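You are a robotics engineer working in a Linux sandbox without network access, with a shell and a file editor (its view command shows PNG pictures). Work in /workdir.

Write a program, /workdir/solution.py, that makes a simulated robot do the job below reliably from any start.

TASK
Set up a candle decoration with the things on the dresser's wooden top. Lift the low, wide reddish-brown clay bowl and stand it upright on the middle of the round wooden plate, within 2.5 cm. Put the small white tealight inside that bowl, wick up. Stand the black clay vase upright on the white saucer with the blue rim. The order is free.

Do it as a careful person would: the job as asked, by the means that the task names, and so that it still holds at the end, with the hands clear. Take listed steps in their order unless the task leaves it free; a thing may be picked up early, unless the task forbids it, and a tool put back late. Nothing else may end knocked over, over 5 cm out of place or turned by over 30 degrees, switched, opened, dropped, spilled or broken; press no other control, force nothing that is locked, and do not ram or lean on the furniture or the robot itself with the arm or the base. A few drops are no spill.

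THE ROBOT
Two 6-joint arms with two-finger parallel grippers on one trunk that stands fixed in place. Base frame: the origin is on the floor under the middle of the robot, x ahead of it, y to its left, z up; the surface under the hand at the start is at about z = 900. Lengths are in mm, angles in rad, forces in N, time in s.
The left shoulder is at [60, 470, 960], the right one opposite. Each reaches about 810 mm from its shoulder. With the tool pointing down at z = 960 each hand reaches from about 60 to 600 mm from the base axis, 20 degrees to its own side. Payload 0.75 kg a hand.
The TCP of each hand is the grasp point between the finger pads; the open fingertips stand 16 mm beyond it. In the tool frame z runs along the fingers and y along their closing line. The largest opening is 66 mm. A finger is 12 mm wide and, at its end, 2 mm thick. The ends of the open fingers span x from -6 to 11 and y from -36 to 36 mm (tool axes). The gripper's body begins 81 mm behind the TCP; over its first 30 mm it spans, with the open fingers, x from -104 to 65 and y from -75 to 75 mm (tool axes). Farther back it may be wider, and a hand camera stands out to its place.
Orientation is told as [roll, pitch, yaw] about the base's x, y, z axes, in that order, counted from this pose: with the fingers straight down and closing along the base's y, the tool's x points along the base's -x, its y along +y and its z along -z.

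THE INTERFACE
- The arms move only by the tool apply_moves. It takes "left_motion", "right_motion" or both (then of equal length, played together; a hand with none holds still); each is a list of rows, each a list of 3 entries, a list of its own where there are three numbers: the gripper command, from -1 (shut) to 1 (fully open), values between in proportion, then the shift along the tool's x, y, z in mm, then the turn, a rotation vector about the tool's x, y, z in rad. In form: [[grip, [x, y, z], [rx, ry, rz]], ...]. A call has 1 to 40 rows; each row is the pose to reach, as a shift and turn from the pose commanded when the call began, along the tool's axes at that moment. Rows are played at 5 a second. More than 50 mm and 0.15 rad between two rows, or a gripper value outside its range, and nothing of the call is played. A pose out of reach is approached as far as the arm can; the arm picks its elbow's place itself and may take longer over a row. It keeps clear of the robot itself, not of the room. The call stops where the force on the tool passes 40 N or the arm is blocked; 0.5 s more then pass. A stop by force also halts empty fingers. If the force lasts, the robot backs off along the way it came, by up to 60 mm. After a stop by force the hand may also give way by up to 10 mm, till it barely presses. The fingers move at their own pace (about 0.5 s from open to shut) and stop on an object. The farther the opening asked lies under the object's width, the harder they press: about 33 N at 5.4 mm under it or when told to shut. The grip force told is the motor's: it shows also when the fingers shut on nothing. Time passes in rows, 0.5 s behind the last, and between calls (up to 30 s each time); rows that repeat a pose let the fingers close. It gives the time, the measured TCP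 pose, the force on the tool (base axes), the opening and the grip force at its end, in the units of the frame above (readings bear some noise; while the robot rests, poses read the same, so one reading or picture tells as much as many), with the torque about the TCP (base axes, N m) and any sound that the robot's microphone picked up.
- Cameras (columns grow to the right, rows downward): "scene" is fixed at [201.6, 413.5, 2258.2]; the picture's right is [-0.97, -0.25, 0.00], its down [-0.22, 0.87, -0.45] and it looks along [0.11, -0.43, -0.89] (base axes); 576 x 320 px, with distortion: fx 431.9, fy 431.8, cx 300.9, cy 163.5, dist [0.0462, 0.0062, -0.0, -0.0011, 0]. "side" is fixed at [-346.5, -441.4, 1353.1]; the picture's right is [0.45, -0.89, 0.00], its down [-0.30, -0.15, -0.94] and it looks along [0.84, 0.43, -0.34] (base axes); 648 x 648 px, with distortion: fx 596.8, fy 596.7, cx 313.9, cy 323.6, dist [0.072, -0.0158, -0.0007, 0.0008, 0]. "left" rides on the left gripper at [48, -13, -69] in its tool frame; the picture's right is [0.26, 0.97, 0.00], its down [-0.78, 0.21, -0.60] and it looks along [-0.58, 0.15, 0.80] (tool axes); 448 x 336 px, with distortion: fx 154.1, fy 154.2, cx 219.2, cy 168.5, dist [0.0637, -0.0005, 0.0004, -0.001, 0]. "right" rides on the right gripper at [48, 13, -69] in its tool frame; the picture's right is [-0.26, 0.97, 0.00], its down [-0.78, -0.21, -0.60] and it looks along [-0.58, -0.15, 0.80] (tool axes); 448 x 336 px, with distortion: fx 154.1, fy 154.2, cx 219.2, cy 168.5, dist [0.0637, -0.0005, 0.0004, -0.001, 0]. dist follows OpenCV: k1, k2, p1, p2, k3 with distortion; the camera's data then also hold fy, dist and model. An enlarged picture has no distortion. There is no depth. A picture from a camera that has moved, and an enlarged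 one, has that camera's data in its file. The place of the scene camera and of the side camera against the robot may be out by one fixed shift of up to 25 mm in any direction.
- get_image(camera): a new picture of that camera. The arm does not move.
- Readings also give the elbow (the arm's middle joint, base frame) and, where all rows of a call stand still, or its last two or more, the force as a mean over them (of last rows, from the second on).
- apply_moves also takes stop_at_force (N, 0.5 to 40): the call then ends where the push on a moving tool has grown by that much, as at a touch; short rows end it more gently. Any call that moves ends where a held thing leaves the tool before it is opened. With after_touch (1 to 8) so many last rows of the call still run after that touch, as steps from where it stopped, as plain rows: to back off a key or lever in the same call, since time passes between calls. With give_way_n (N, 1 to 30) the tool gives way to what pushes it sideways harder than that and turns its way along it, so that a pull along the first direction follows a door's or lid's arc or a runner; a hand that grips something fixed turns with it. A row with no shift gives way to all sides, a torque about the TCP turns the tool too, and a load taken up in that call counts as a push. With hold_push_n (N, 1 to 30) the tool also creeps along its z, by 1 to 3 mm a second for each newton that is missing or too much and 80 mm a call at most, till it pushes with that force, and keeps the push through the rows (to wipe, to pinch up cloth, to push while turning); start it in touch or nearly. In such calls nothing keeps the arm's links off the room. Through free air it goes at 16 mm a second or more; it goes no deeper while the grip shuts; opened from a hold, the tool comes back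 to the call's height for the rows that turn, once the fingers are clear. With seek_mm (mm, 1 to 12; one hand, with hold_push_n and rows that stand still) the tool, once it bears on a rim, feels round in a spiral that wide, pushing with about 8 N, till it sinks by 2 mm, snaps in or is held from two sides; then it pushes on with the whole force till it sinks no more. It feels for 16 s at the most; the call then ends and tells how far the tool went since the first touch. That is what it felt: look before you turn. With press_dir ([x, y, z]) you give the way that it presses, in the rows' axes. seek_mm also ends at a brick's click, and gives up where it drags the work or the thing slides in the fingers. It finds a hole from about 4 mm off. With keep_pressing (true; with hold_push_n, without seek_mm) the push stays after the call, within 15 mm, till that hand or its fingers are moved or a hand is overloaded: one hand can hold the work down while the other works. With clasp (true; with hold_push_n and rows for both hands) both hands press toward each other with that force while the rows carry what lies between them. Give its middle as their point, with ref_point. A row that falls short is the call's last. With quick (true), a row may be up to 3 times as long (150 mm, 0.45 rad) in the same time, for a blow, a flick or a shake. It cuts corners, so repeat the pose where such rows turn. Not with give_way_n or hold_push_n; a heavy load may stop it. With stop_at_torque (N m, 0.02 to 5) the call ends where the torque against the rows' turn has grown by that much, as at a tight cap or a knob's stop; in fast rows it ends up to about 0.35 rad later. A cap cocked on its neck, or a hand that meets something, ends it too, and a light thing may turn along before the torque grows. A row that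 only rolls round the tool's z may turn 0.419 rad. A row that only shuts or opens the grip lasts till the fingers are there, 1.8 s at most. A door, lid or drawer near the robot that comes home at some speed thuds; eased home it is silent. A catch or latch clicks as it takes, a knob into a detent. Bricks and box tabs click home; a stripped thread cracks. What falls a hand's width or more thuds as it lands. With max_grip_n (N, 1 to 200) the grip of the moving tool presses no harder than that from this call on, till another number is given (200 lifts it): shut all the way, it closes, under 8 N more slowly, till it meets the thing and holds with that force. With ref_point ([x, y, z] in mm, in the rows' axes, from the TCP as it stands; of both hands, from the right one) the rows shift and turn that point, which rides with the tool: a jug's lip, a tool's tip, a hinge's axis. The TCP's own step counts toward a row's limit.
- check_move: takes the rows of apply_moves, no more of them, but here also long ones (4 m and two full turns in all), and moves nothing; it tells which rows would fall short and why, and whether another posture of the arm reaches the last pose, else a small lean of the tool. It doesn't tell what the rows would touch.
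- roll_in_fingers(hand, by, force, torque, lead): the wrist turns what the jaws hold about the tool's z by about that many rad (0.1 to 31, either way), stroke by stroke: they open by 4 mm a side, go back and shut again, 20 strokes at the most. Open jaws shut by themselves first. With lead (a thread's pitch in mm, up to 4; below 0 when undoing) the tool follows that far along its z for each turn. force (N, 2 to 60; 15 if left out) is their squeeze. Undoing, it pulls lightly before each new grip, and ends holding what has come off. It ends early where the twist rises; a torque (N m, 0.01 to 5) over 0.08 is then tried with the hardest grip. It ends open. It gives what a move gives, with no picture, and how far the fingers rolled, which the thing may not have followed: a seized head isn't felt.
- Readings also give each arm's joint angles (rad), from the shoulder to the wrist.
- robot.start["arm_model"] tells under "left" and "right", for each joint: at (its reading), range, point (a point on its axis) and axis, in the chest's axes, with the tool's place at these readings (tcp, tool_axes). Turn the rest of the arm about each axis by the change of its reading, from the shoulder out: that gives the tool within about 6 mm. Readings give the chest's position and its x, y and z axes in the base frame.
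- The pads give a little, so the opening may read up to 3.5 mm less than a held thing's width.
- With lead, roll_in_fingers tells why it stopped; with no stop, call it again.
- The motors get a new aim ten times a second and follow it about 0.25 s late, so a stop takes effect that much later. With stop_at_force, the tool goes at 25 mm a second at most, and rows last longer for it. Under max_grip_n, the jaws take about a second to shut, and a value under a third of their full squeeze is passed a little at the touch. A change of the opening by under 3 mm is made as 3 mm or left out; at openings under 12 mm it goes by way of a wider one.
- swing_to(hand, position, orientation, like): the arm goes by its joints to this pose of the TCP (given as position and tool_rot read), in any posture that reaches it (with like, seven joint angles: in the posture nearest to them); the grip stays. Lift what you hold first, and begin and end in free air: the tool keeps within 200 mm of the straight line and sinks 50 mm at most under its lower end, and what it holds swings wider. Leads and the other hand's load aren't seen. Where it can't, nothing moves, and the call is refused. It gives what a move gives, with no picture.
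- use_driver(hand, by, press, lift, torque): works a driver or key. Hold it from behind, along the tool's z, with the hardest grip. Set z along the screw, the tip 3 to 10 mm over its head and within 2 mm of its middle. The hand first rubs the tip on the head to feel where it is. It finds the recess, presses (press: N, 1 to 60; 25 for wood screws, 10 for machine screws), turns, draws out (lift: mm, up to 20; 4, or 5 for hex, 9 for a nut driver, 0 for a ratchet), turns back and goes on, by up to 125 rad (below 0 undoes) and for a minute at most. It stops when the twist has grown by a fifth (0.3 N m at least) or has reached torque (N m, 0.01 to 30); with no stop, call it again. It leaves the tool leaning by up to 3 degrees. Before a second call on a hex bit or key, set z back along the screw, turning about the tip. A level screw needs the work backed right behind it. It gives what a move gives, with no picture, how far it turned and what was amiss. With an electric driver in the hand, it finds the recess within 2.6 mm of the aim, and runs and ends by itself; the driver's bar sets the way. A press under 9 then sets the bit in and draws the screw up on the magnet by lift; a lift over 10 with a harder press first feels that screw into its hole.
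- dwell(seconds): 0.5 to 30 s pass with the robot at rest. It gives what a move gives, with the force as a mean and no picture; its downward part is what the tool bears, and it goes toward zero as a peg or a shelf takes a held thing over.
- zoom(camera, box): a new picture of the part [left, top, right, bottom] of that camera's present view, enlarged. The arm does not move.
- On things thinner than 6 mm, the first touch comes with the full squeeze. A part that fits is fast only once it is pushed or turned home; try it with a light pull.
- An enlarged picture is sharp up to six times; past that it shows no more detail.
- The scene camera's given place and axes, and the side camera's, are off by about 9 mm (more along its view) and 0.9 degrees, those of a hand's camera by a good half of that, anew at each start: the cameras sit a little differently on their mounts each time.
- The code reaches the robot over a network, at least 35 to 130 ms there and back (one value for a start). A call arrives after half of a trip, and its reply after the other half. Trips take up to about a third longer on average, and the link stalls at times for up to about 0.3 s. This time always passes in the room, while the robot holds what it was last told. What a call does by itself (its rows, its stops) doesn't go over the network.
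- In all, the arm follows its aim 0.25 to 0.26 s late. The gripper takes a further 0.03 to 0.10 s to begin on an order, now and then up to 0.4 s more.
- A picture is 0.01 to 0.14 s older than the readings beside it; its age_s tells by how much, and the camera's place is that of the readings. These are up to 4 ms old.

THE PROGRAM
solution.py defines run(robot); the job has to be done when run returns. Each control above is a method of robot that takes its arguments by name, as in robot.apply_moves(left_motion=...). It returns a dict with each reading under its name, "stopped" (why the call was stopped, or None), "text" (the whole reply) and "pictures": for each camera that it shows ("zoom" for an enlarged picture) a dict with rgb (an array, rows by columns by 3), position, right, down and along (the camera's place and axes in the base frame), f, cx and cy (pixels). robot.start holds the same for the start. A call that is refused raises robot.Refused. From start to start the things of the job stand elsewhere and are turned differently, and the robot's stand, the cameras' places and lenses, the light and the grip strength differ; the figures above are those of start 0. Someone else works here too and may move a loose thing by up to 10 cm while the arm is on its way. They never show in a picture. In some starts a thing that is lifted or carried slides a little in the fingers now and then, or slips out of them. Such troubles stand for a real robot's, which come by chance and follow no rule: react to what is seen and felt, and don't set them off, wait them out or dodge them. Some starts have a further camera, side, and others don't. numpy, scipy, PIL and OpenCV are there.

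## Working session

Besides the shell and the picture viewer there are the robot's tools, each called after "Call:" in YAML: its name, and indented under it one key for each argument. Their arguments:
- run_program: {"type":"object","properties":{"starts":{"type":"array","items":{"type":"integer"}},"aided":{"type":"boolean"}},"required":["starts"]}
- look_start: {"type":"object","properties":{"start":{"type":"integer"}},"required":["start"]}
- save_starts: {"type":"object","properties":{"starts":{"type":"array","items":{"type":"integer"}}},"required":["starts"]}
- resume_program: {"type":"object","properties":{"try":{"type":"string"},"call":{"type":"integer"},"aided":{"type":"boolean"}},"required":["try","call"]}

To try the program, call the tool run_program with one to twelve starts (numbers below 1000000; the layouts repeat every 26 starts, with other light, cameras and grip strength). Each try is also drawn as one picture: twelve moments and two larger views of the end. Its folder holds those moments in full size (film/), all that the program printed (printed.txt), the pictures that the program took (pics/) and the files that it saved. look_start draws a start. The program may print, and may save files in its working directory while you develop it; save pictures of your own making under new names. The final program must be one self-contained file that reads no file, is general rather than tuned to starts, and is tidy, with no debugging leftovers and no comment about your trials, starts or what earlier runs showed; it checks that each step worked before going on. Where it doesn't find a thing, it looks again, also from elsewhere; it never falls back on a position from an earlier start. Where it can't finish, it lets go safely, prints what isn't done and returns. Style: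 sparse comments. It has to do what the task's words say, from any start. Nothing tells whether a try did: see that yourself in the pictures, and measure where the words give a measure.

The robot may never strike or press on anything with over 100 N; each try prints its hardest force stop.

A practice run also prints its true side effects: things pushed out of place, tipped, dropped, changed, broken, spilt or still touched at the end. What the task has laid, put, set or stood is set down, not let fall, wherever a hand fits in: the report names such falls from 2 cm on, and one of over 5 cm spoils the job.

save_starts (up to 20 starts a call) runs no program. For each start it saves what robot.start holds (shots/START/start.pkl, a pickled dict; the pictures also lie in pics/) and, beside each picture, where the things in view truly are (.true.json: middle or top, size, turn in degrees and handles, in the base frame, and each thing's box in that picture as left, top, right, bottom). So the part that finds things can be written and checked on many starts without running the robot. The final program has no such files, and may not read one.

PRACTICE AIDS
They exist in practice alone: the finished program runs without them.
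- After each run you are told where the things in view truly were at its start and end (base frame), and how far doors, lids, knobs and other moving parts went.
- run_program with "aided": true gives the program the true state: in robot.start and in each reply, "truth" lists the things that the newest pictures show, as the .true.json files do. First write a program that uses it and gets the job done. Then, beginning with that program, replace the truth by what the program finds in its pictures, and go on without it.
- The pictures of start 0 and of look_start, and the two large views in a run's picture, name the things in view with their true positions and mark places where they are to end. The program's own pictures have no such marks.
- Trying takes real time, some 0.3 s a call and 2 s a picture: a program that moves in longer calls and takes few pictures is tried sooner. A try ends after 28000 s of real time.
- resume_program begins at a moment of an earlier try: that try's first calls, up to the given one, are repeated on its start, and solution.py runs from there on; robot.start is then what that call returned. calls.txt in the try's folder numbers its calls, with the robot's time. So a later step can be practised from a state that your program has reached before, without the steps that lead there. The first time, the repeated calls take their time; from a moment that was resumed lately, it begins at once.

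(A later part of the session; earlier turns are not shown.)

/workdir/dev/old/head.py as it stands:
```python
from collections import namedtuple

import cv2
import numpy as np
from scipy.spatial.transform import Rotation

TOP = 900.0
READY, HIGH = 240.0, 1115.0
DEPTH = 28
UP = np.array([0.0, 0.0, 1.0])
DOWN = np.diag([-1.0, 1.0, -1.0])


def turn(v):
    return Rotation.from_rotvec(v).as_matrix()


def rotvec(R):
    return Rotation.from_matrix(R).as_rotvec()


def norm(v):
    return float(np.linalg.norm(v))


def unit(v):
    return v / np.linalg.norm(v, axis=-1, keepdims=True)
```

View /workdir/view/a.png

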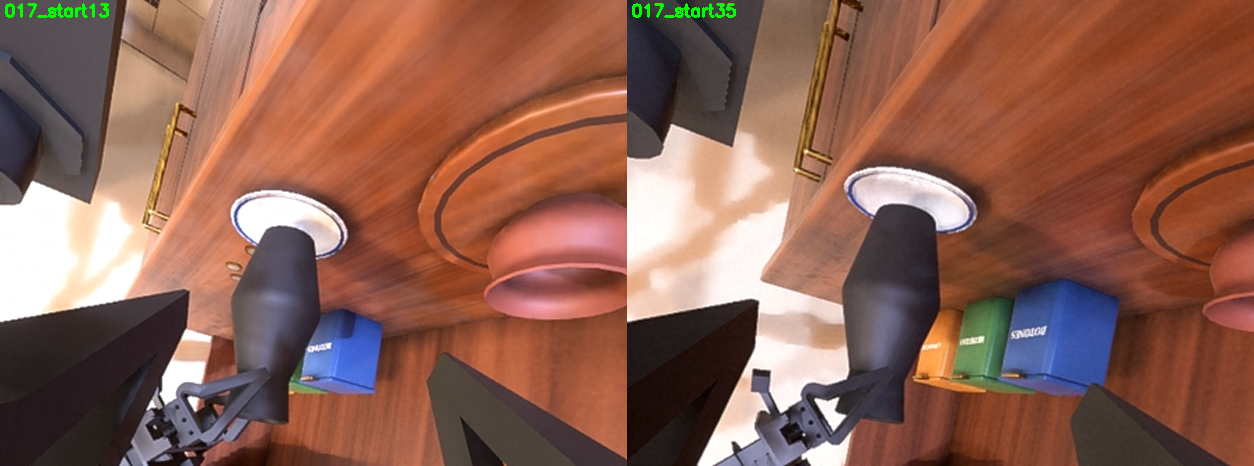

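```bash
cd /workdir && wc -l dev/head.py dev/vision.py dev/motion.py dev/job.py dev/tail.py && cat dev/head.py dev/motion.py
```

```text
   42 dev/head.py
  226 dev/vision.py
  275 dev/motion.py
  438 dev/job.py
   82 dev/tail.py
 1063 total
"""Puts the tealight into the clay bowl, the bowl on the wooden plate and the vase on the saucer."""
from collections import Counter, namedtuple

import cv2
import numpy as np
from scipy.spatial.transform import Rotation

TOP = 900.0
UP = np.array([0.0, 0.0, 1.0])
UPRIGHT = np.eye(3)


class Setback(Exception):
    """A step has to be given up and begun anew."""


class Stop(Setback):
    """The robot has ended a move early."""


def turn(v):
    return Rotation.from_rotvec(v).as_matrix()


def rotvec(R):
    return Rotation.from_matrix(R).as_rotvec()


def norm(v):
    return float(np.linalg.norm(v))


def unit(v):
    return v / np.linalg.norm(v, axis=-1, keepdims=True)


def apart(p, q):
    return norm((p - q)[:2])


def cuboid(p, half, height):
    return p + np.mgrid[-1:2:2, -1:2:2, 0:2].reshape(3, -1).T * [half, half, height]


class Arm:
    """One arm. Its poses are the place between the fingertips, a tilt away from the shoulder, and a roll.

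    The motors' readings are off by a skew of the tool and by a height, which the camera's sightings make good."""

    DOWN = np.diag([-1.0, 1.0, -1.0])
    TIPS = np.array([3.5, 0.0, 16.0])
    CRANK = np.arctan(0.2) * np.array([0, 1, -1, 0, 0, 0])
    ENDS = np.array([3.0, 3.0, 3.0, 3.0, 2.15, 3.0])
    STRETCH, WIDE, READY, HIGH = 575.0, 66.0, 220.0, TOP + 225
    CABINET, CEILING = 400.0, TOP + 315

    def __init__(self, robot, side):
        self.robot, self.side = robot, side
        self.outward = 1 if side == "left" else -1
        model = robot.start["arm_model"][side]
        chain = np.array([model["point"][i] for i in (1, 3, 5)] + [model["tcp"]])
        self.shoulder = chain[0] + robot.start["chest position"]
        self.upper, self.fore, hand = np.linalg.norm(np.diff(chain, axis=0), axis=1)
        self.hand = self.TIPS + hand * UP
        self.skew, self.raised = UPRIGHT, 0.0
        self.signs = np.array([-self.outward, 1, 1, -self.outward, 1, -self.outward])
        self.learnt, self.bent = np.zeros((3, 6)), 0.95
        self.grip, self.load, self.parked = 1.0, None, False
        self.read(robot.start)
        self.view = View(robot.start["pictures"][side])
        self.mount = (self.view.eye - self.tips) @ self.rot, self.rot.T @ self.view.axes
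        self.mount_score = 0.0
        self.settle()

    def read(self, reply):
        self.reply = reply
        rot = Rotation.from_euler("xyz", reply[f"{self.side}_tool_rot"]).as_matrix() @ self.DOWN
        self.tips = reply[f"{self.side}_position"] + rot @ self.TIPS + self.raised * UP
        self.rot = rot @ self.skew
        self.q = self.signs * np.delete(reply[f"{self.side}_joint angles"], 2) + self.CRANK
        self.gap = float(reply[f"{self.side}_finger_gap"])

    def settle(self):
        """Commands the posture that the arm is in, so that the commanded pose is known."""
        p, R = self.commanded = self.pose(self.q + self.lead(self.q, 0))
        angles = Rotation.from_matrix(R @ self.DOWN).as_euler("xyz")
        try:
            self.read(self.robot.swing_to(hand=self.side, position=p.tolist(), orientation=angles.tolist(),
                                          like=list(self.reply[f"{self.side}_joint angles"])))
        except self.robot.Refused:
            self.commanded = self.pose(self.q)
        if self.reply["stopped"]:
            self.commanded = self.pose(self.q)
        self.aim, self.tilt = self.tips, float(np.arcsin(self.rot[:, 2] @ self.heading(self.tips)))
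        M = self.frame(self.tips, self.tilt, 0).T @ self.rot
        self.roll = float(np.arctan2(M[1, 0], M[0, 0]))

    def level(self, seen, height):
        """Corrects the readings so that what was seen stands upright at this height. Gives its place then."""
        place = self.tips + (seen.place - self.tips) @ seen.axes
        self.skew = self.skew @ self.rot.T @ seen.axes.T @ self.rot
        self.raised += height - place[2]
        self.aim = self.aim + (height - place[2]) * UP
        self.read(self.reply)
        return np.r_[place[:2], height]

    def held(self):
        return Sighting(self.tips + self.rot @ self.load.foot, self.rot @ self.load.axes)

    def distance(self, p):
        return apart(p, self.shoulder)

    def heading(self, p):
        return unit((p[:3] - self.shoulder) * [1, 1, 0])

    def toward(self, p, distance, z):
        return np.r_[(self.shoulder + distance * self.heading(p))[:2], z]

    def frame(self, p, tilt, roll):
        h = self.heading(p)
        angles = np.broadcast_arrays(np.arctan2(h[1], h[0]), np.pi - tilt, roll)
        return Rotation.from_euler("ZYZ", np.stack(angles, -1)).as_matrix()

    def wrist(self, p, R):
        return p - self.raised * UP - R @ self.skew.T @ self.hand - self.shoulder

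    def least_tilt(self, p, tilt, roll):
        tilts = np.linspace(tilt, max(tilt, 1.0), 60)
        spare = self.STRETCH - np.linalg.norm(self.wrist(p, self.frame(p, tilts, roll)), axis=1)
        k = max(np.minimum(spare, 0).argmax(), 1)
        return tilt if spare[0] >= 0 else np.interp(0, spare[k - 1:k + 1], tilts[k - 1:k + 1])

    def attitude(self, p, tilt, roll):
        return self.frame(p, self.least_tilt(p, tilt, roll), roll)

    def joints(self, p, R):
        w, a, b = self.wrist(p, R), self.upper, self.fore
        elbow = np.arccos(np.clip((w @ w - a * a - b * b) / (2 * a * b), -1, 0.99))
        lift = np.arctan2(norm(w[:2]), w[2]) - np.arctan2(b * np.sin(elbow), a + b * np.cos(elbow))
        waist = np.arctan2(w[1], w[0])
        wrist = Rotation.from_euler("ZY", [waist, lift + elbow]).as_matrix().T @ R @ self.skew.T
        return np.r_[waist, lift, elbow, Rotation.from_matrix(wrist).as_euler("ZYZ")]

    def pose(self, q):
        """The TCP's pose as the motors reckon it."""
        upper, fore = Rotation.from_euler("ZY", [[q[0], q[1]], [q[0], q[1] + q[2]]]).as_matrix()
        R = fore @ Rotation.from_euler("ZYZ", q[3:]).as_matrix()
        return self.shoulder + self.upper * upper[:, 2] + self.fore * fore[:, 2] + R @ (self.hand - self.TIPS), R

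    def lead(self, q, way):
        """How far each joint's command must lie ahead of it to overcome friction, by the way (-1, 0, 1) it turns."""
        upper, fore, hand = np.sin(np.cumsum(q[[1, 2, 4]])) * [self.upper, self.fore, self.hand[2]]
        lever = upper + fore + 0.35 * hand
        back = 1e-3 * np.array([-2, -3 - 0.093 * lever, -13, 0, -5, 0]) + self.learnt[0]
        ahead = 1e-3 * np.array([2, 12 - 0.032 * lever, 3, 0, 3, 0]) + self.learnt[2]
        weight = 1.3e-5 * (self.load is not None and self.load.name != "tealight")
        sag = weight * np.array([0, upper + fore + hand, fore + hand, 0, hand, 0])
        return (back + ahead + way * np.maximum(ahead - back, 0)) / 2 - sag

    def play(self, rows):
        """Plays rows of (grip, joint commands)."""
        poses, grips = [self.commanded], []
        for grip, q in rows:
            (p0, R0), (p, R) = poses[-1], self.pose(np.minimum(q, self.ENDS))
            spin = rotvec(R0.T @ R)
            n = int(max(norm(p - p0) / 48, norm(spin) / 0.145)) + 1
            poses += [(p0 + (p - p0) * k / n, R0 @ turn(spin * k / n)) for k in range(1, n + 1)]
            grips += [float(grip)] * n
        self.parked = False
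        for i in range(0, len(grips), 40):
            (p0, R0), *part = poses[i:i + 41]
            motion = [[g, ((p - p0) @ R0).tolist(), rotvec(R0.T @ R).tolist()] for g, (p, R) in zip(grips[i:], part)]
            self.read(self.robot.apply_moves(**{f"{self.side}_motion": motion}))
            if self.reply["stopped"] or "short" in self.reply["text"]:
                why = self.reply["stopped"] or "out of reach"
                self.settle()
                raise Stop(f"the {self.side} arm was held up: {why}")
            self.commanded = part[-1]

    def stairs(self, qs, step):
        """The postures along qs, each with the one of shoulder and elbow that may rest.

        In a stretched arm, friction reads as a great force when shoulder and elbow turn against each other.
        There they take turns, the one that lifts going first."""
        last = qs[0]
        for k, q in enumerate(qs[1:], 2):
            d = q - last
            steps = self.STRETCH * max(abs(d[1]), abs(d[2]) / 2) / step
            if d[1] * d[2] >= 0 or min(abs(d[1:3])) < 5e-4 or min(q[2], last[2]) > self.bent:
                yield q, 1 + (abs(d[1]) > abs(d[2]))
            elif steps < 0.7 and k < len(qs):
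                continue
            else:
                n, order = int(steps + 0.7) or 1, [1, 2] if d[1] < 0 else [2, 1]
                for i in range(4 * n):
                    share = np.full(6, (i + 1) / 4 / n)
                    share[order] = (i // 4 + 1) / n, (i + 2) // 4 / n
                    stair = last + share * d
                    stair[4] += (share[0] - share[1:3]) @ d[1:3]
                    yield stair, order[i % 4 < 2]
            last = q

    def move(self, goal, pace):
        start = np.r_[self.aim, self.tilt, self.roll]
        swing = norm([norm(self.heading(start) - self.heading(goal)), *(goal - start)[3:]])
        n = int(1.4 * max(norm((goal - start)[:3]), swing / 0.004) / pace) + 1
        shares = np.sin(np.pi / 2 * np.arange(n + 1) / n) ** 2
        path = start + np.outer(shares, goal - start)
        x, _, z = np.array([self.shoulder + self.wrist(s[:3], self.attitude(s[:3], *s[3:])) for s in path]).T
        too_high = z - self.CEILING - 1.5 * np.maximum(self.CABINET - x, 0)
        path[:, 2] -= np.maximum(too_high - max(too_high[0], too_high[-1], 0), 0)
        qs = np.array([self.joints(s[:3], self.attitude(s[:3], *s[3:])) for s in path])
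        qs += np.outer(1 - shares, self.q - qs[0])
        last, way, rows = self.q, np.zeros(6), []
        for q, resting in self.stairs(qs, np.clip(2 * pace, 16, 32)):
            turning = abs(q - last) > 0.002
            way, last = np.where(turning, np.sign(q - last), way), np.where(turning, q, last)
            driven = (np.arange(6) != resting) | (way[1] * way[2] >= 0) | (q[2] > self.bent)
            rows.append((self.grip, q + self.lead(q, way * driven)))
        self.aim, self.tilt, self.roll = goal[:3], goal[3], goal[4]
        self.play(rows)
        return way

    def go(self, p, tilt=None, roll=None, pace=32.0):
        """Moves in a straight line, at pace mm a row at most, and learns from what each joint misses."""
        goal = np.r_[p, self.tilt if tilt is None else tilt, self.roll if roll is None else roll]
        for attempt in range(3):
            try:
                way = self.move(goal, pace)
                break
            except Stop as stop:
                if "force" not in str(stop) or self.q[2] > 1.3 or attempt == 2:
                    raise
                self.bent += 0.15
        J = np.array([self.pose(self.q + 1e-4 * e)[0] - self.pose(self.q)[0] for e in np.eye(6)[:3]]) / 1e-4
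        missed = np.linalg.solve(J @ J.T + 200 ** 2 * np.eye(3), J @ np.clip(self.aim - self.tips, -8, 8))
        self.learnt[:, :3] += (0.15 + 0.45 * (np.c_[[-1, 0, 1]] == way[:3])) * missed
        self.learnt = np.clip(self.learnt, -0.025, 0.025)

    def touch_down(self, lowest):
        """Sinks by the shoulder alone, which keeps the friction steady, till the hand follows no more."""
        down = np.eye(6)[1]
        q, chances = self.q + self.lead(self.q, down), 4
        while chances and self.tips[2] > lowest:
            z, q = self.tips[2], q + 0.008 * down
            self.play([(self.grip, q)])
            chances = 1 if z - self.tips[2] > 0.0032 * self.distance(self.tips) else chances - 1
        self.aim = self.tips

    def fingers(self, gap, rows=2):
        """Opens or shuts the fingers; in rows small steps where they are wide enough to follow those."""
        gaps = [*np.linspace(max(self.gap, 14), max(gap, 16), rows + 1)[1:], gap, gap]
        grips = np.clip(2 * np.array(gaps) / self.WIDE - 1, -1, 1)
        self.grip = grips[-1]
        self.play([(grip, self.q + self.lead(self.q, 0)) for grip in grips])

    def back_off(self, by):
        self.go(self.tips - by * self.rot[:, 2], pace=14)

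    def draw_back(self):
        if self.distance(self.aim) > self.READY + 1 or self.aim[2] < self.HIGH - 1:
            self.go(self.toward(self.aim, min(self.READY, self.distance(self.aim)), self.HIGH))

    def come_to(self, p, tilt, roll):
        """Goes to a pose by way of the free air in front of the dresser."""
        self.draw_back()
        self.go(self.toward(p, min(self.READY, self.distance(p)), self.HIGH), tilt, roll)
        self.go(p)

    def park(self):
        if self.parked:
            return
        self.draw_back()
        self.skew, self.raised = UPRIGHT, 0.0
        self.go(np.r_[self.shoulder[:2] + [130, 0], self.HIGH], 0, 0)
        if self.grip < 1:
            self.fingers(self.WIDE, rows=0)
        self.parked = True

    def place_camera(self, view):
        view.eye, view.axes = self.tips + self.rot @ self.mount[0], self.rot @ self.mount[1]
        return view

    def look(self, around=None):
        """A picture of the hand's camera, enlarged to the points around, with the fingers blanked out."""
        if around is None:
            picture = self.robot.get_image(camera=self.side)["pictures"][self.side]
        else:
            picture = self.robot.zoom(camera=self.side, box=self.place_camera(self.view).box(around))["pictures"]["zoom"]
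        view = self.place_camera(View(picture))
        if around is None and self.gap > 55 and self.mount_score < 0.9:
            self.calibrate(view)
        for sign in (-1, 1):
            corners = finger(sign, self.gap)
            corners += np.sign(corners - corners.mean(1, keepdims=True)) + 0.5 * UP
            view.hide(self.tips + corners.reshape(-1, 3) @ self.rot.T)
        return view

    def calibrate(self, view):
        """Takes the camera's place on the hand from where it sees the fingers."""
        seen = find_fingers(view, self.tips, self.rot, self.gap)
        if seen.score > max(self.mount_score + 0.02, 0.6):
            self.mount = (view.eye - seen.place) @ self.rot, self.mount[1]
            self.mount_score = seen.score
            self.place_camera(view)

    def body(self, p, tilt, roll, gap):
        """Points on the fingers, the gripper, its cameras and the forearm at a pose."""
        R = self.attitude(p, tilt, roll)
        fingers = np.r_[finger(1, gap), finger(-1, gap)]
        blocks = [np.mgrid[-33:28:30, -80:81:20, -127:-96:30], np.mgrid[-108:63:13, -25:26:25, -127:-96:30],
                  np.mgrid[42:63:20, -25:26:25, -96:-75:20], np.mgrid[-38:33:35, -35:36:35, -215:-135:25]]
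        points = np.concatenate([fingers.reshape(-1, 3), (fingers[0::4] + fingers[1::4]).reshape(-1, 3) / 2]
                                + [block.reshape(3, -1).T for block in blocks])
        q = self.joints(p, R)
        fore = turn(q[0] * UP) @ [np.sin(q[1] + q[2]), 0, np.cos(q[1] + q[2])]
        return np.r_[p + points @ R.T, p - R @ self.hand - np.outer(range(0, 300, 25), fore) - 35 * UP]
```

```bash
cd /workdir && cat dev/job.py
```

```text
GOALS = {"tealight": "bowl", "bowl": "plate", "vase": "saucer"}
FLOORS = {"bowl": 5.0, "plate": 16.0, "saucer": 4.0}
SURE = {"vase": 0.35, "bowl": 0.4, "saucer": 0.4, "plate": 0.35, "tealight": 0.7}
MIDDLE, EXTENT = np.array([495.0, -170.0, TOP]), np.array([225.0, 510.0, 0.0])
NECK, DEPTH, STRIDE = 57.0, 27.0, 35.0

# How each thing is held: the tips' offset along the heading and their height, the least tilt, how much flatter
# than that the hand comes in, the stops and the opening on the way in, the openings that show a hold, the height
# it is carried at, and how far from the shoulder it may be taken and put down.
Hold = namedtuple("Hold", "ahead height tilt slant stops opening widths lift take put")
HOLDS = {
    "tealight": Hold(0, 8.5, 0.0, 0.0, (110, 50, 0), 60, (30, 42), 95, 645, 605),
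    "bowl": Hold(-44, 53, 0.38, 0.0, (105, 45, 0), 36, (1.5, 16), 38, 745, 745),
    "vase": Hold(7, 143, 0.87, 0.38, (145, 95, 50, 0), 66, (36, 62), 24, 700, 700),
}
Load = namedtuple("Load", "name foot axes home")


class Job:
    def __init__(self, robot):
        self.robot = robot
        self.arms = [Arm(robot, "left"), Arm(robot, "right")]
        self.places, self.done, self.misses = {}, set(), Counter()
        self.scene, self.scene_shift = None, np.zeros(3)

    def other(self, arm):
        return self.arms[arm is self.arms[0]]

    def nearest(self, p):
        return min(self.arms, key=lambda arm: arm.distance(p))

    def floor(self, name, p):
        """The height at which a thing stands at p."""
        bases = [base for base in FLOORS if base != name and base in self.places and name in HOLDS]
        return TOP + sum(FLOORS[base] for base in bases if apart(p, self.places[base]) < SHAPES[base].radius - 10)

    def note(self, name, p):
        self.places[name] = np.r_[p[:2], self.floor(name, p)]

    def from_above(self, points):
        box = View(self.robot.start["pictures"]["scene"]).box(points)
        view = View(self.robot.zoom(camera="scene", box=box)["pictures"]["zoom"])
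        view.eye += self.scene_shift
        return view

    def scan(self, view, found, span, **slack):
        """Adds to found what else a picture shows, and notes which things it shows at their goals."""
        shown = {}
        for name, sure in SURE.items():
            if name in shown:
                continue
            seen = view.find(SHAPES[name], MIDDLE + 4 * UP, EXTENT + span * UP, **slack)
            if seen.score > sure + span / 240:
                shown[name] = seen.place
                if name == "bowl" and self.peek(view, seen):
                    shown["tealight"] = seen.place
                if name != "plate":
                    view.hide_thing(SHAPES[name], seen)
        for name, goal in GOALS.items():
            if name in shown and goal in shown and apart(shown[name], shown[goal]) < 15:
                self.done.add(name)
            elif name in shown and goal in shown and apart(shown[name], shown[goal]) > 24:
                self.done.discard(name)
        for name in [name for name in ("plate", "saucer", *GOALS) if name in shown and name not in found]:
            self.note(name, shown[name])
            found.add(name)

    def survey(self):
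        """Finds the things anew: from above, and with the hands' cameras if one that is needed is still missing."""
        def missing():
            return {thing for name, goal in GOALS.items() if name not in self.done for thing in (name, goal)} - found

        found = set()
        for arm in self.arms:
            arm.park()
            if arm.mount_score < 0.9:
                arm.look()
        self.scene = self.from_above(MIDDLE + EXTENT * cuboid(0, 0.9, 0))
        self.scan(self.scene, found, 0, rise=6, lean=0.005)
        for y in (0, -300, 300):
            if len(found) < len(SHAPES):
                self.scan(self.from_above(cuboid(MIDDLE + [0, y, 0], 190, 0)), found, 0, rise=6, lean=0.005)
        if "tealight" in missing() and "bowl" in found:
            arm = self.nearest(self.places["bowl"])
            arm.come_to(self.places["bowl"] + 130 * UP - 20 * arm.heading(self.places["bowl"]), 0, 0)
            self.scan(arm.look(), found, 24, lean=0.05)
            arm.park()
        for side, y in ((0, 150), (1, -100), (1, -450), (0, -100)):
            arm = self.arms[side]
            if missing():
                self.watch_from(arm, np.array([500.0, y, TOP]))
                self.scan(arm.look(), found, 24, lean=0.05)
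                arm.park()
        for name in missing():
            self.places.pop(name, None)

    def spot(self, view, name, near, span, axes=UPRIGHT):
        seen = view.find(SHAPES[name], near, (span, span, 36), axes, lean=0.04 if name == "tealight" else 0.1)
        if seen.score < 0.9 * SURE[name]:
            raise Setback(f"the {name} is not where it was")
        return seen

    def sight(self, arm, view, name):
        """Finds a standing thing in a hand's picture, and levels that arm by it."""
        seen = self.spot(view, name, self.places[name], 140)
        place = arm.level(seen, self.floor(name, seen.place))
        arm.place_camera(view)
        shift = (place - self.places[name]) * [1, 1, 0]
        if not self.scene_shift.any() and norm(shift) < 55:
            self.scene_shift = shift
            self.scene.eye += shift
            self.places = {thing: p + shift for thing, p in self.places.items()}
        self.places[name] = place
        return place

    def peek(self, view, bowl):
        """Whether the tealight is seen standing in the bowl."""
        seen = view.find(SHADED_TEALIGHT, bowl.place + FLOORS["bowl"] * UP, (20, 20, 0), rise=3, lean=0.05)
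        return seen.score > 0.55 and apart(seen.place, bowl.place) < 25

    def room(self, points, ignore):
        """The least distance from points to the other things."""
        least = 200.0
        for name, place in self.places.items():
            if name not in ignore:
                shape, (x, y, z) = SHAPES[name], (points - place).T
                beside = np.hypot(x, y) - np.interp(z, *shape.profile.T[::-1])
                least = min(least, np.maximum(beside, z - shape.height).min())
        return least

    def free_spot(self, name, cost):
        """A bare place on the top to put a thing for a while."""
        radius = SHAPES[name].radius
        around = np.mgrid[-3:4, -3:4, 0:1].reshape(3, -1).T * (radius + 20) / 3

        def merit(p):
            r, g, b = self.scene.sample(p + around[None])[0].T
            bare = np.mean((abs(r - b) < 0.35) & (abs(g) < 0.7))
            return 2 * min(self.room(p + np.outer([10, 30, 70], UP), [name]) - radius, 60) + 80 * bare - cost(p)

        return max((np.array([x, y, TOP]) for x in np.arange(345 + radius, 500, 10) for y in range(-200, 201, 10)), key=merit)

    def grasp_pose(self, arm, name, place, roll):
        hold = HOLDS[name]
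        p = place + hold.ahead * arm.heading(place) + (hold.height - 2.5 * min(self.misses[name], 2)) * UP
        return p, arm.least_tilt(p, hold.tilt, roll)

    def choose_roll(self, arm, name, target):
        """The roll that keeps the hand clear of the other things, and its wide camera box toward the middle."""
        places, ignore = [self.places[name]], [name]
        if name == "bowl":
            places, ignore = places + [target], ignore + ["tealight", "plate"]
            rolls = {-arm.outward * np.pi / 2: 0, arm.outward * np.pi / 2: 15}
        elif name == "tealight":
            most = min(np.pi / 2, 0.06 / (self.grasp_pose(arm, name, places[0], 0)[1] + 0.01))
            rolls = {roll: 4 * abs(roll) + 3 * abs(roll - arm.roll) for roll in np.linspace(-most, most, 13)}
        else:
            return 0.0

        def merit(roll):
            poses = [self.grasp_pose(arm, name, place, roll) for place in places]
            return min(25, *(self.room(arm.body(*pose, roll, HOLDS[name].opening), ignore) for pose in poses)) - rolls[roll]

        return max(rolls, key=merit)

    def take(self, arm, name, target):
        """Comes up to a thing by sight, grips it and lifts it."""
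        hold, stop = HOLDS[name], 0
        self.other(arm).park()
        roll = self.choose_roll(arm, name, target)
        p, tilt = self.grasp_pose(arm, name, self.places[name], roll)
        along = arm.frame(p, tilt + hold.slant, roll)[:, 2]
        arm.come_to(p - hold.stops[0] * along, tilt, roll)
        for _ in range(10):
            place = self.sight(arm, arm.look(), name)
            self.check_reach(arm, name, hold.take)
            if stop == 0:
                roll = self.choose_roll(arm, name, target)
                if abs(arm.gap - hold.opening) > 4:
                    arm.fingers(hold.opening, rows=0)
            p, tilt = self.grasp_pose(arm, name, place, roll)
            back, along = arm.tips - (hold.stops[0] - hold.stops[stop]) * along, arm.frame(p, tilt + hold.slant, roll)[:, 2]
            if norm(p - hold.stops[stop] * along - arm.tips) < 9 + hold.stops[stop] / 6 and abs(roll - arm.roll) < 0.4:
                stop += 1
            elif stop:
                arm.go(back, pace=14)
                stop = 0
            arm.go(p - hold.stops[stop] * along, tilt, roll, pace=20)
            if hold.stops[stop] == 0:
                break
        else:
            raise Setback(f"can't get the fingers round the {name}")
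        for _ in range(2):
            if norm(p - arm.tips) > 3.5:
                arm.go(p, pace=10)
        arm.fingers(0, rows=5)
        # The bowl's lip settles flat between the fingers, however the hand is tilted.
        R = arm.frame(p, hold.tilt, roll) if name == "bowl" else arm.rot
        arm.load = Load(name, (place - (p if name == "bowl" else arm.tips)) @ R, R.T, place)
        self.done.discard(name)
        self.misses[name] += not self.holds(arm)
        self.check_hold(arm)
        self.shift(arm, arm.tips + min(hold.lift + 4, 38) * UP, pace=10)

    def check_reach(self, arm, name, limit):
        place = self.places[name]
        if arm.distance(place) > limit + (55 if arm is self.nearest(place) else 20):
            raise Setback(f"the {name} is too far for the {arm.side} arm")

    def holds(self, arm):
        least, most = HOLDS[arm.load.name].widths
        return least < arm.gap < most

    def check_hold(self, arm):
        if not self.holds(arm):
            raise Setback(f"the {arm.load.name} is not in the fingers")

    def over(self, arm, place, lift):
        """Where the tips must be for the held thing to hang lift above a place."""
        p = arm.aim
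        for _ in range(3):
            R = arm.attitude(p, arm.tilt, arm.roll)
            low_edge = SHAPES[arm.load.name].profile[0, 0] * norm((R @ arm.load.axes)[:2, 2])
            p = place + (lift + low_edge) * UP - R @ arm.load.foot
        return p

    def astride(self, p):
        """Whether the vase, stood at p, would have the saucer under it."""
        return apart(p, self.places["saucer"]) < SHAPES["saucer"].radius + SHAPES["vase"].profile[0, 0] + 5

    def shift(self, arm, p, **how):
        """Moves the hand with its load. A vase that slides toward its wider mouth is stood down for a new grip."""
        gap = arm.gap
        arm.go(p, **how)
        self.check_hold(arm)
        if arm.load.name == "vase" and arm.gap > gap + 2 and not self.astride(arm.held().place):
            arm.go(arm.aim + 6 * UP, pace=8)
            self.set_down(arm, 6, 16)
            raise Setback("the vase slid in the fingers")

    def carry(self, arm, target):
        """Carries the held thing to above a place, round what stands in between.

        The vase goes in short strides, since it would tip if dragged, and stops short of the saucer."""
        name = arm.load.name
        start, end = (np.r_[p[:2], TOP + HOLDS[name].lift] for p in (arm.held().place, target))
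        if start[2] > arm.held().place[2] + 10:
            self.shift(arm, self.over(arm, start, 0), pace=18)

        def room(via):
            path = np.r_[np.linspace(start, via, 12), np.linspace(via, end, 12)] - HOLDS[name].lift * UP
            ignore = [name, "tealight", "saucer"] + {"tealight": ["plate", "bowl"], "bowl": ["plate"], "vase": []}[name]
            return min(self.room(path, ignore) - SHAPES[name].radius, 20)

        middle = (start + end) / 2
        via = max((middle - pull * arm.heading(middle) for pull in (0, 40, 80, 120)), key=room)
        corners = [start, via, end] if apart(via, middle) else [start, end]
        for a, b in zip(corners, corners[1:]):
            for p in np.linspace(a, b, int(apart(a, b) / STRIDE) * (name == "vase") + 2)[1:]:
                if name == "vase" and self.astride(target) and apart(p, target) < 110:
                    return
                self.shift(arm, self.over(arm, p, 0), roll=0 if name == "tealight" else None, pace=20)

    def set_down(self, arm, drop, doubt):
        """Lowers the hand by drop, give or take doubt, till the held thing bears. Then lets go."""
        rest = arm.tips[2] - drop
        if drop > doubt + 5:
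            arm.go(np.r_[arm.aim[:2], rest + doubt], pace=10)
        arm.touch_down(rest - 2 * doubt)
        self.check_hold(arm)
        opening, arm.load = HOLDS[arm.load.name].opening, None
        arm.fingers(opening, rows=6)
        arm.back_off(80)

    def put_down(self, arm, place):
        name = arm.load.name
        self.carry(arm, place)
        self.note(name, place)
        self.set_down(arm, arm.tips[2] - self.over(arm, place, 0)[2], 12)
        self.sight(arm, arm.look(), name)

    def put_in_bowl(self, arm):
        self.take(arm, "tealight", self.places["bowl"])
        arm.tilt = 0.0
        self.carry(arm, self.places["bowl"])
        above = 48
        for _ in range(8):
            view, held = arm.look(), arm.held()
            held = view.fit(SHAPES["tealight"], held.place, held.axes)
            view.hide_thing(SHAPES["tealight"], held)
            hangs = np.clip(arm.tips[2] - held.place[2], 5, 16)
            neck = self.sight(arm, view, "bowl") + NECK * UP
            self.check_reach(arm, "bowl", HOLDS["tealight"].put - 10)
            along = arm.attitude(neck, 0, 0)[:, 2]
            aside = norm(np.cross(neck - arm.tips, along))
            if above < 0 and aside < 4:
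                break
            if aside > 15:
                arm.back_off(max(48 - above, 1))
            above = 48 if aside > 15 else 26 if above > 26 or aside > 3 else -2
            arm.go(neck - above * along, pace=12)
            self.check_hold(arm)
        else:
            raise Setback("can't get the tealight over the bowl")
        arm.go(neck + min(DEPTH, NECK - FLOORS["bowl"] - hangs) * along, pace=7)
        arm.load = None
        arm.fingers(arm.gap + 5.5, rows=3)
        arm.go(neck - 30 * along, pace=8)
        arm.fingers(arm.WIDE)
        view = arm.look()
        if not self.peek(view, Sighting(self.sight(arm, view, "bowl"))):
            raise Setback("the tealight is not in the bowl")
        self.note("tealight", self.places["bowl"])
        self.done.add("tealight")

    def watch_from(self, arm, p):
        """Brings a free hand to where its camera sees a place, short of the cabinet overhead."""
        distance = np.clip(arm.distance(p) - 270, 180, min(540, (390 - arm.shoulder[0]) / arm.heading(p)[0]))
        tilt = np.clip(np.arctan2(arm.distance(p) - distance + 85, 200) - 0.25, 0.5, 0.9)
        arm.come_to(arm.toward(p, distance, TOP + 200), tilt, 0)

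    def watch(self, watcher, name, expected):
        """Sees a thing and its goal in one picture. Gives the thing, and the way from its foot to the goal's middle."""
        goal = GOALS[name]
        view = watcher.look(np.r_[cuboid(self.places[goal], 140, 0), cuboid(expected.place, 70, SHAPES[name].height + 30)])
        seen = self.spot(view, name, expected.place, 100, expected.axes)
        view.hide_thing(SHAPES[name], seen)
        eye, axes = view.eye, view.axes
        middle = self.sight(watcher, view, goal) + FLOORS[goal] * UP
        levelling = view.axes @ axes.T
        seen = Sighting(view.eye + levelling @ (seen.place - eye), levelling @ seen.axes)
        return seen, middle - seen.place

    def stand(self, arm, name):
        """Stands the bowl or the vase on its goal, with the free hand's camera watching."""
        goal, watcher = GOALS[name], self.other(arm)
        self.take(arm, name, self.places[goal])
        self.carry(arm, self.places[goal])
        self.watch_from(watcher, self.places[goal])
        for attempt in range(16):
            seen, way = self.watch(watcher, name, arm.held())
            drop, aside = -way[2] - SHAPES[name].profile[0, 0] * seen.lean, apart(way, 0)
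            if aside < 4 + attempt / 3 and drop < 38:
                break
            self.check_reach(arm, goal, HOLDS[name].put + 10)
            way[:2] *= min(1, STRIDE / aside) * (drop > SHAPES[goal].height - FLOORS[goal] + 6)
            self.shift(arm, arm.tips + np.r_[way[:2], 24 - drop], pace=14)
        else:
            raise Setback(f"can't get the {name} over the {goal}")
        self.note(name, self.places[goal])
        self.set_down(arm, drop, 12)
        seen, way = self.watch(watcher, name, Sighting(self.places[name]))
        self.note(name, seen.place)
        if apart(way, 0) > 18 or seen.lean > 0.15:
            raise Setback(f"the {name} doesn't stand on the middle of the {goal}")
        self.done.add(name)

    def finish(self, name):
        lost = {name, GOALS[name]} - self.places.keys()
        if lost:
            raise Setback("can't find the " + " and the ".join(lost))
        for _ in range(4):
            if name not in self.done:
                self.bring(name)

    def bring(self, name):
        """One step toward getting a thing to its goal: all the way, or to where it is easier to go on from."""
        hold, place, goal = HOLDS[name], self.places[name], self.places[GOALS[name]]
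        excess = {arm: max(arm.distance(place) - hold.take, arm.distance(goal) - hold.put) for arm in self.arms}
        arm, giver, taker = min(excess, key=excess.get), self.nearest(place), self.nearest(goal)
        if name == "tealight" and taker.distance(goal) > hold.put + 25:
            spot = self.free_spot("bowl", lambda p: 0.5 * max(taker.distance(p) - 540, 0) + 0.05 * apart(p, goal))
            self.take(taker, "bowl", spot)
            self.put_down(taker, spot)
        elif excess[arm] > 0 and giver is not taker:
            spot = self.free_spot(name, lambda p: max(0, *(a.distance(p) - hold.take + 50 for a in self.arms))
                                  + 0.03 * apart(p, place))
            self.take(giver, name, spot)
            self.put_down(giver, spot)
        elif name == "tealight":
            self.put_in_bowl(arm)
        else:
            self.stand(arm, name)

    def attempt(self, step, *args):
        try:
            step(*args)
            return True
        except (Setback, self.robot.Refused) as setback:
            print(setback)
            return False

    def withdraw(self, arm):
        if arm.load and self.holds(arm):
            foot = arm.held().place
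            self.set_down(arm, foot[2] - self.floor(arm.load.name, foot), 20)
        arm.load = None
        if arm.aim[2] < TOP + 190:
            arm.fingers(min(arm.gap + 5.5, arm.WIDE) if arm.gap > 20 else 30, rows=4)
            arm.back_off(60)
        arm.park()

    def recover(self):
        """Puts back what is still held, and takes the hands away from the things."""
        for arm in sorted(self.arms, key=lambda arm: arm.load is not None):
            if arm.load and self.holds(arm):
                self.attempt(self.put_down, arm, arm.load.home)
            any(self.attempt(self.withdraw, arm) for _ in range(3))

    def work(self):
        """Goes on till a look at the whole finds nothing left that can be done."""
        tries = Counter()
        for _ in range(18):
            try:
                self.survey()
                to_do = [name for name in GOALS if name not in self.done and tries[name] < 5]
                if not to_do:
                    return
                for name in to_do:
                    tries[name] += 1
                    self.finish(name)
            except (Setback, self.robot.Refused) as setback:
                print(setback)
                self.recover()


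def run(robot):
    job = Job(robot)
    try:
        job.work()
    except Exception as error:
        print(f"Giving up: {error!r}")
        job.recover()
    for name, goal in GOALS.items():
        if name not in job.done:
            print(f"Not done: the {name} is not {'in' if goal == 'bowl' else 'on'} the {goal}.")
```

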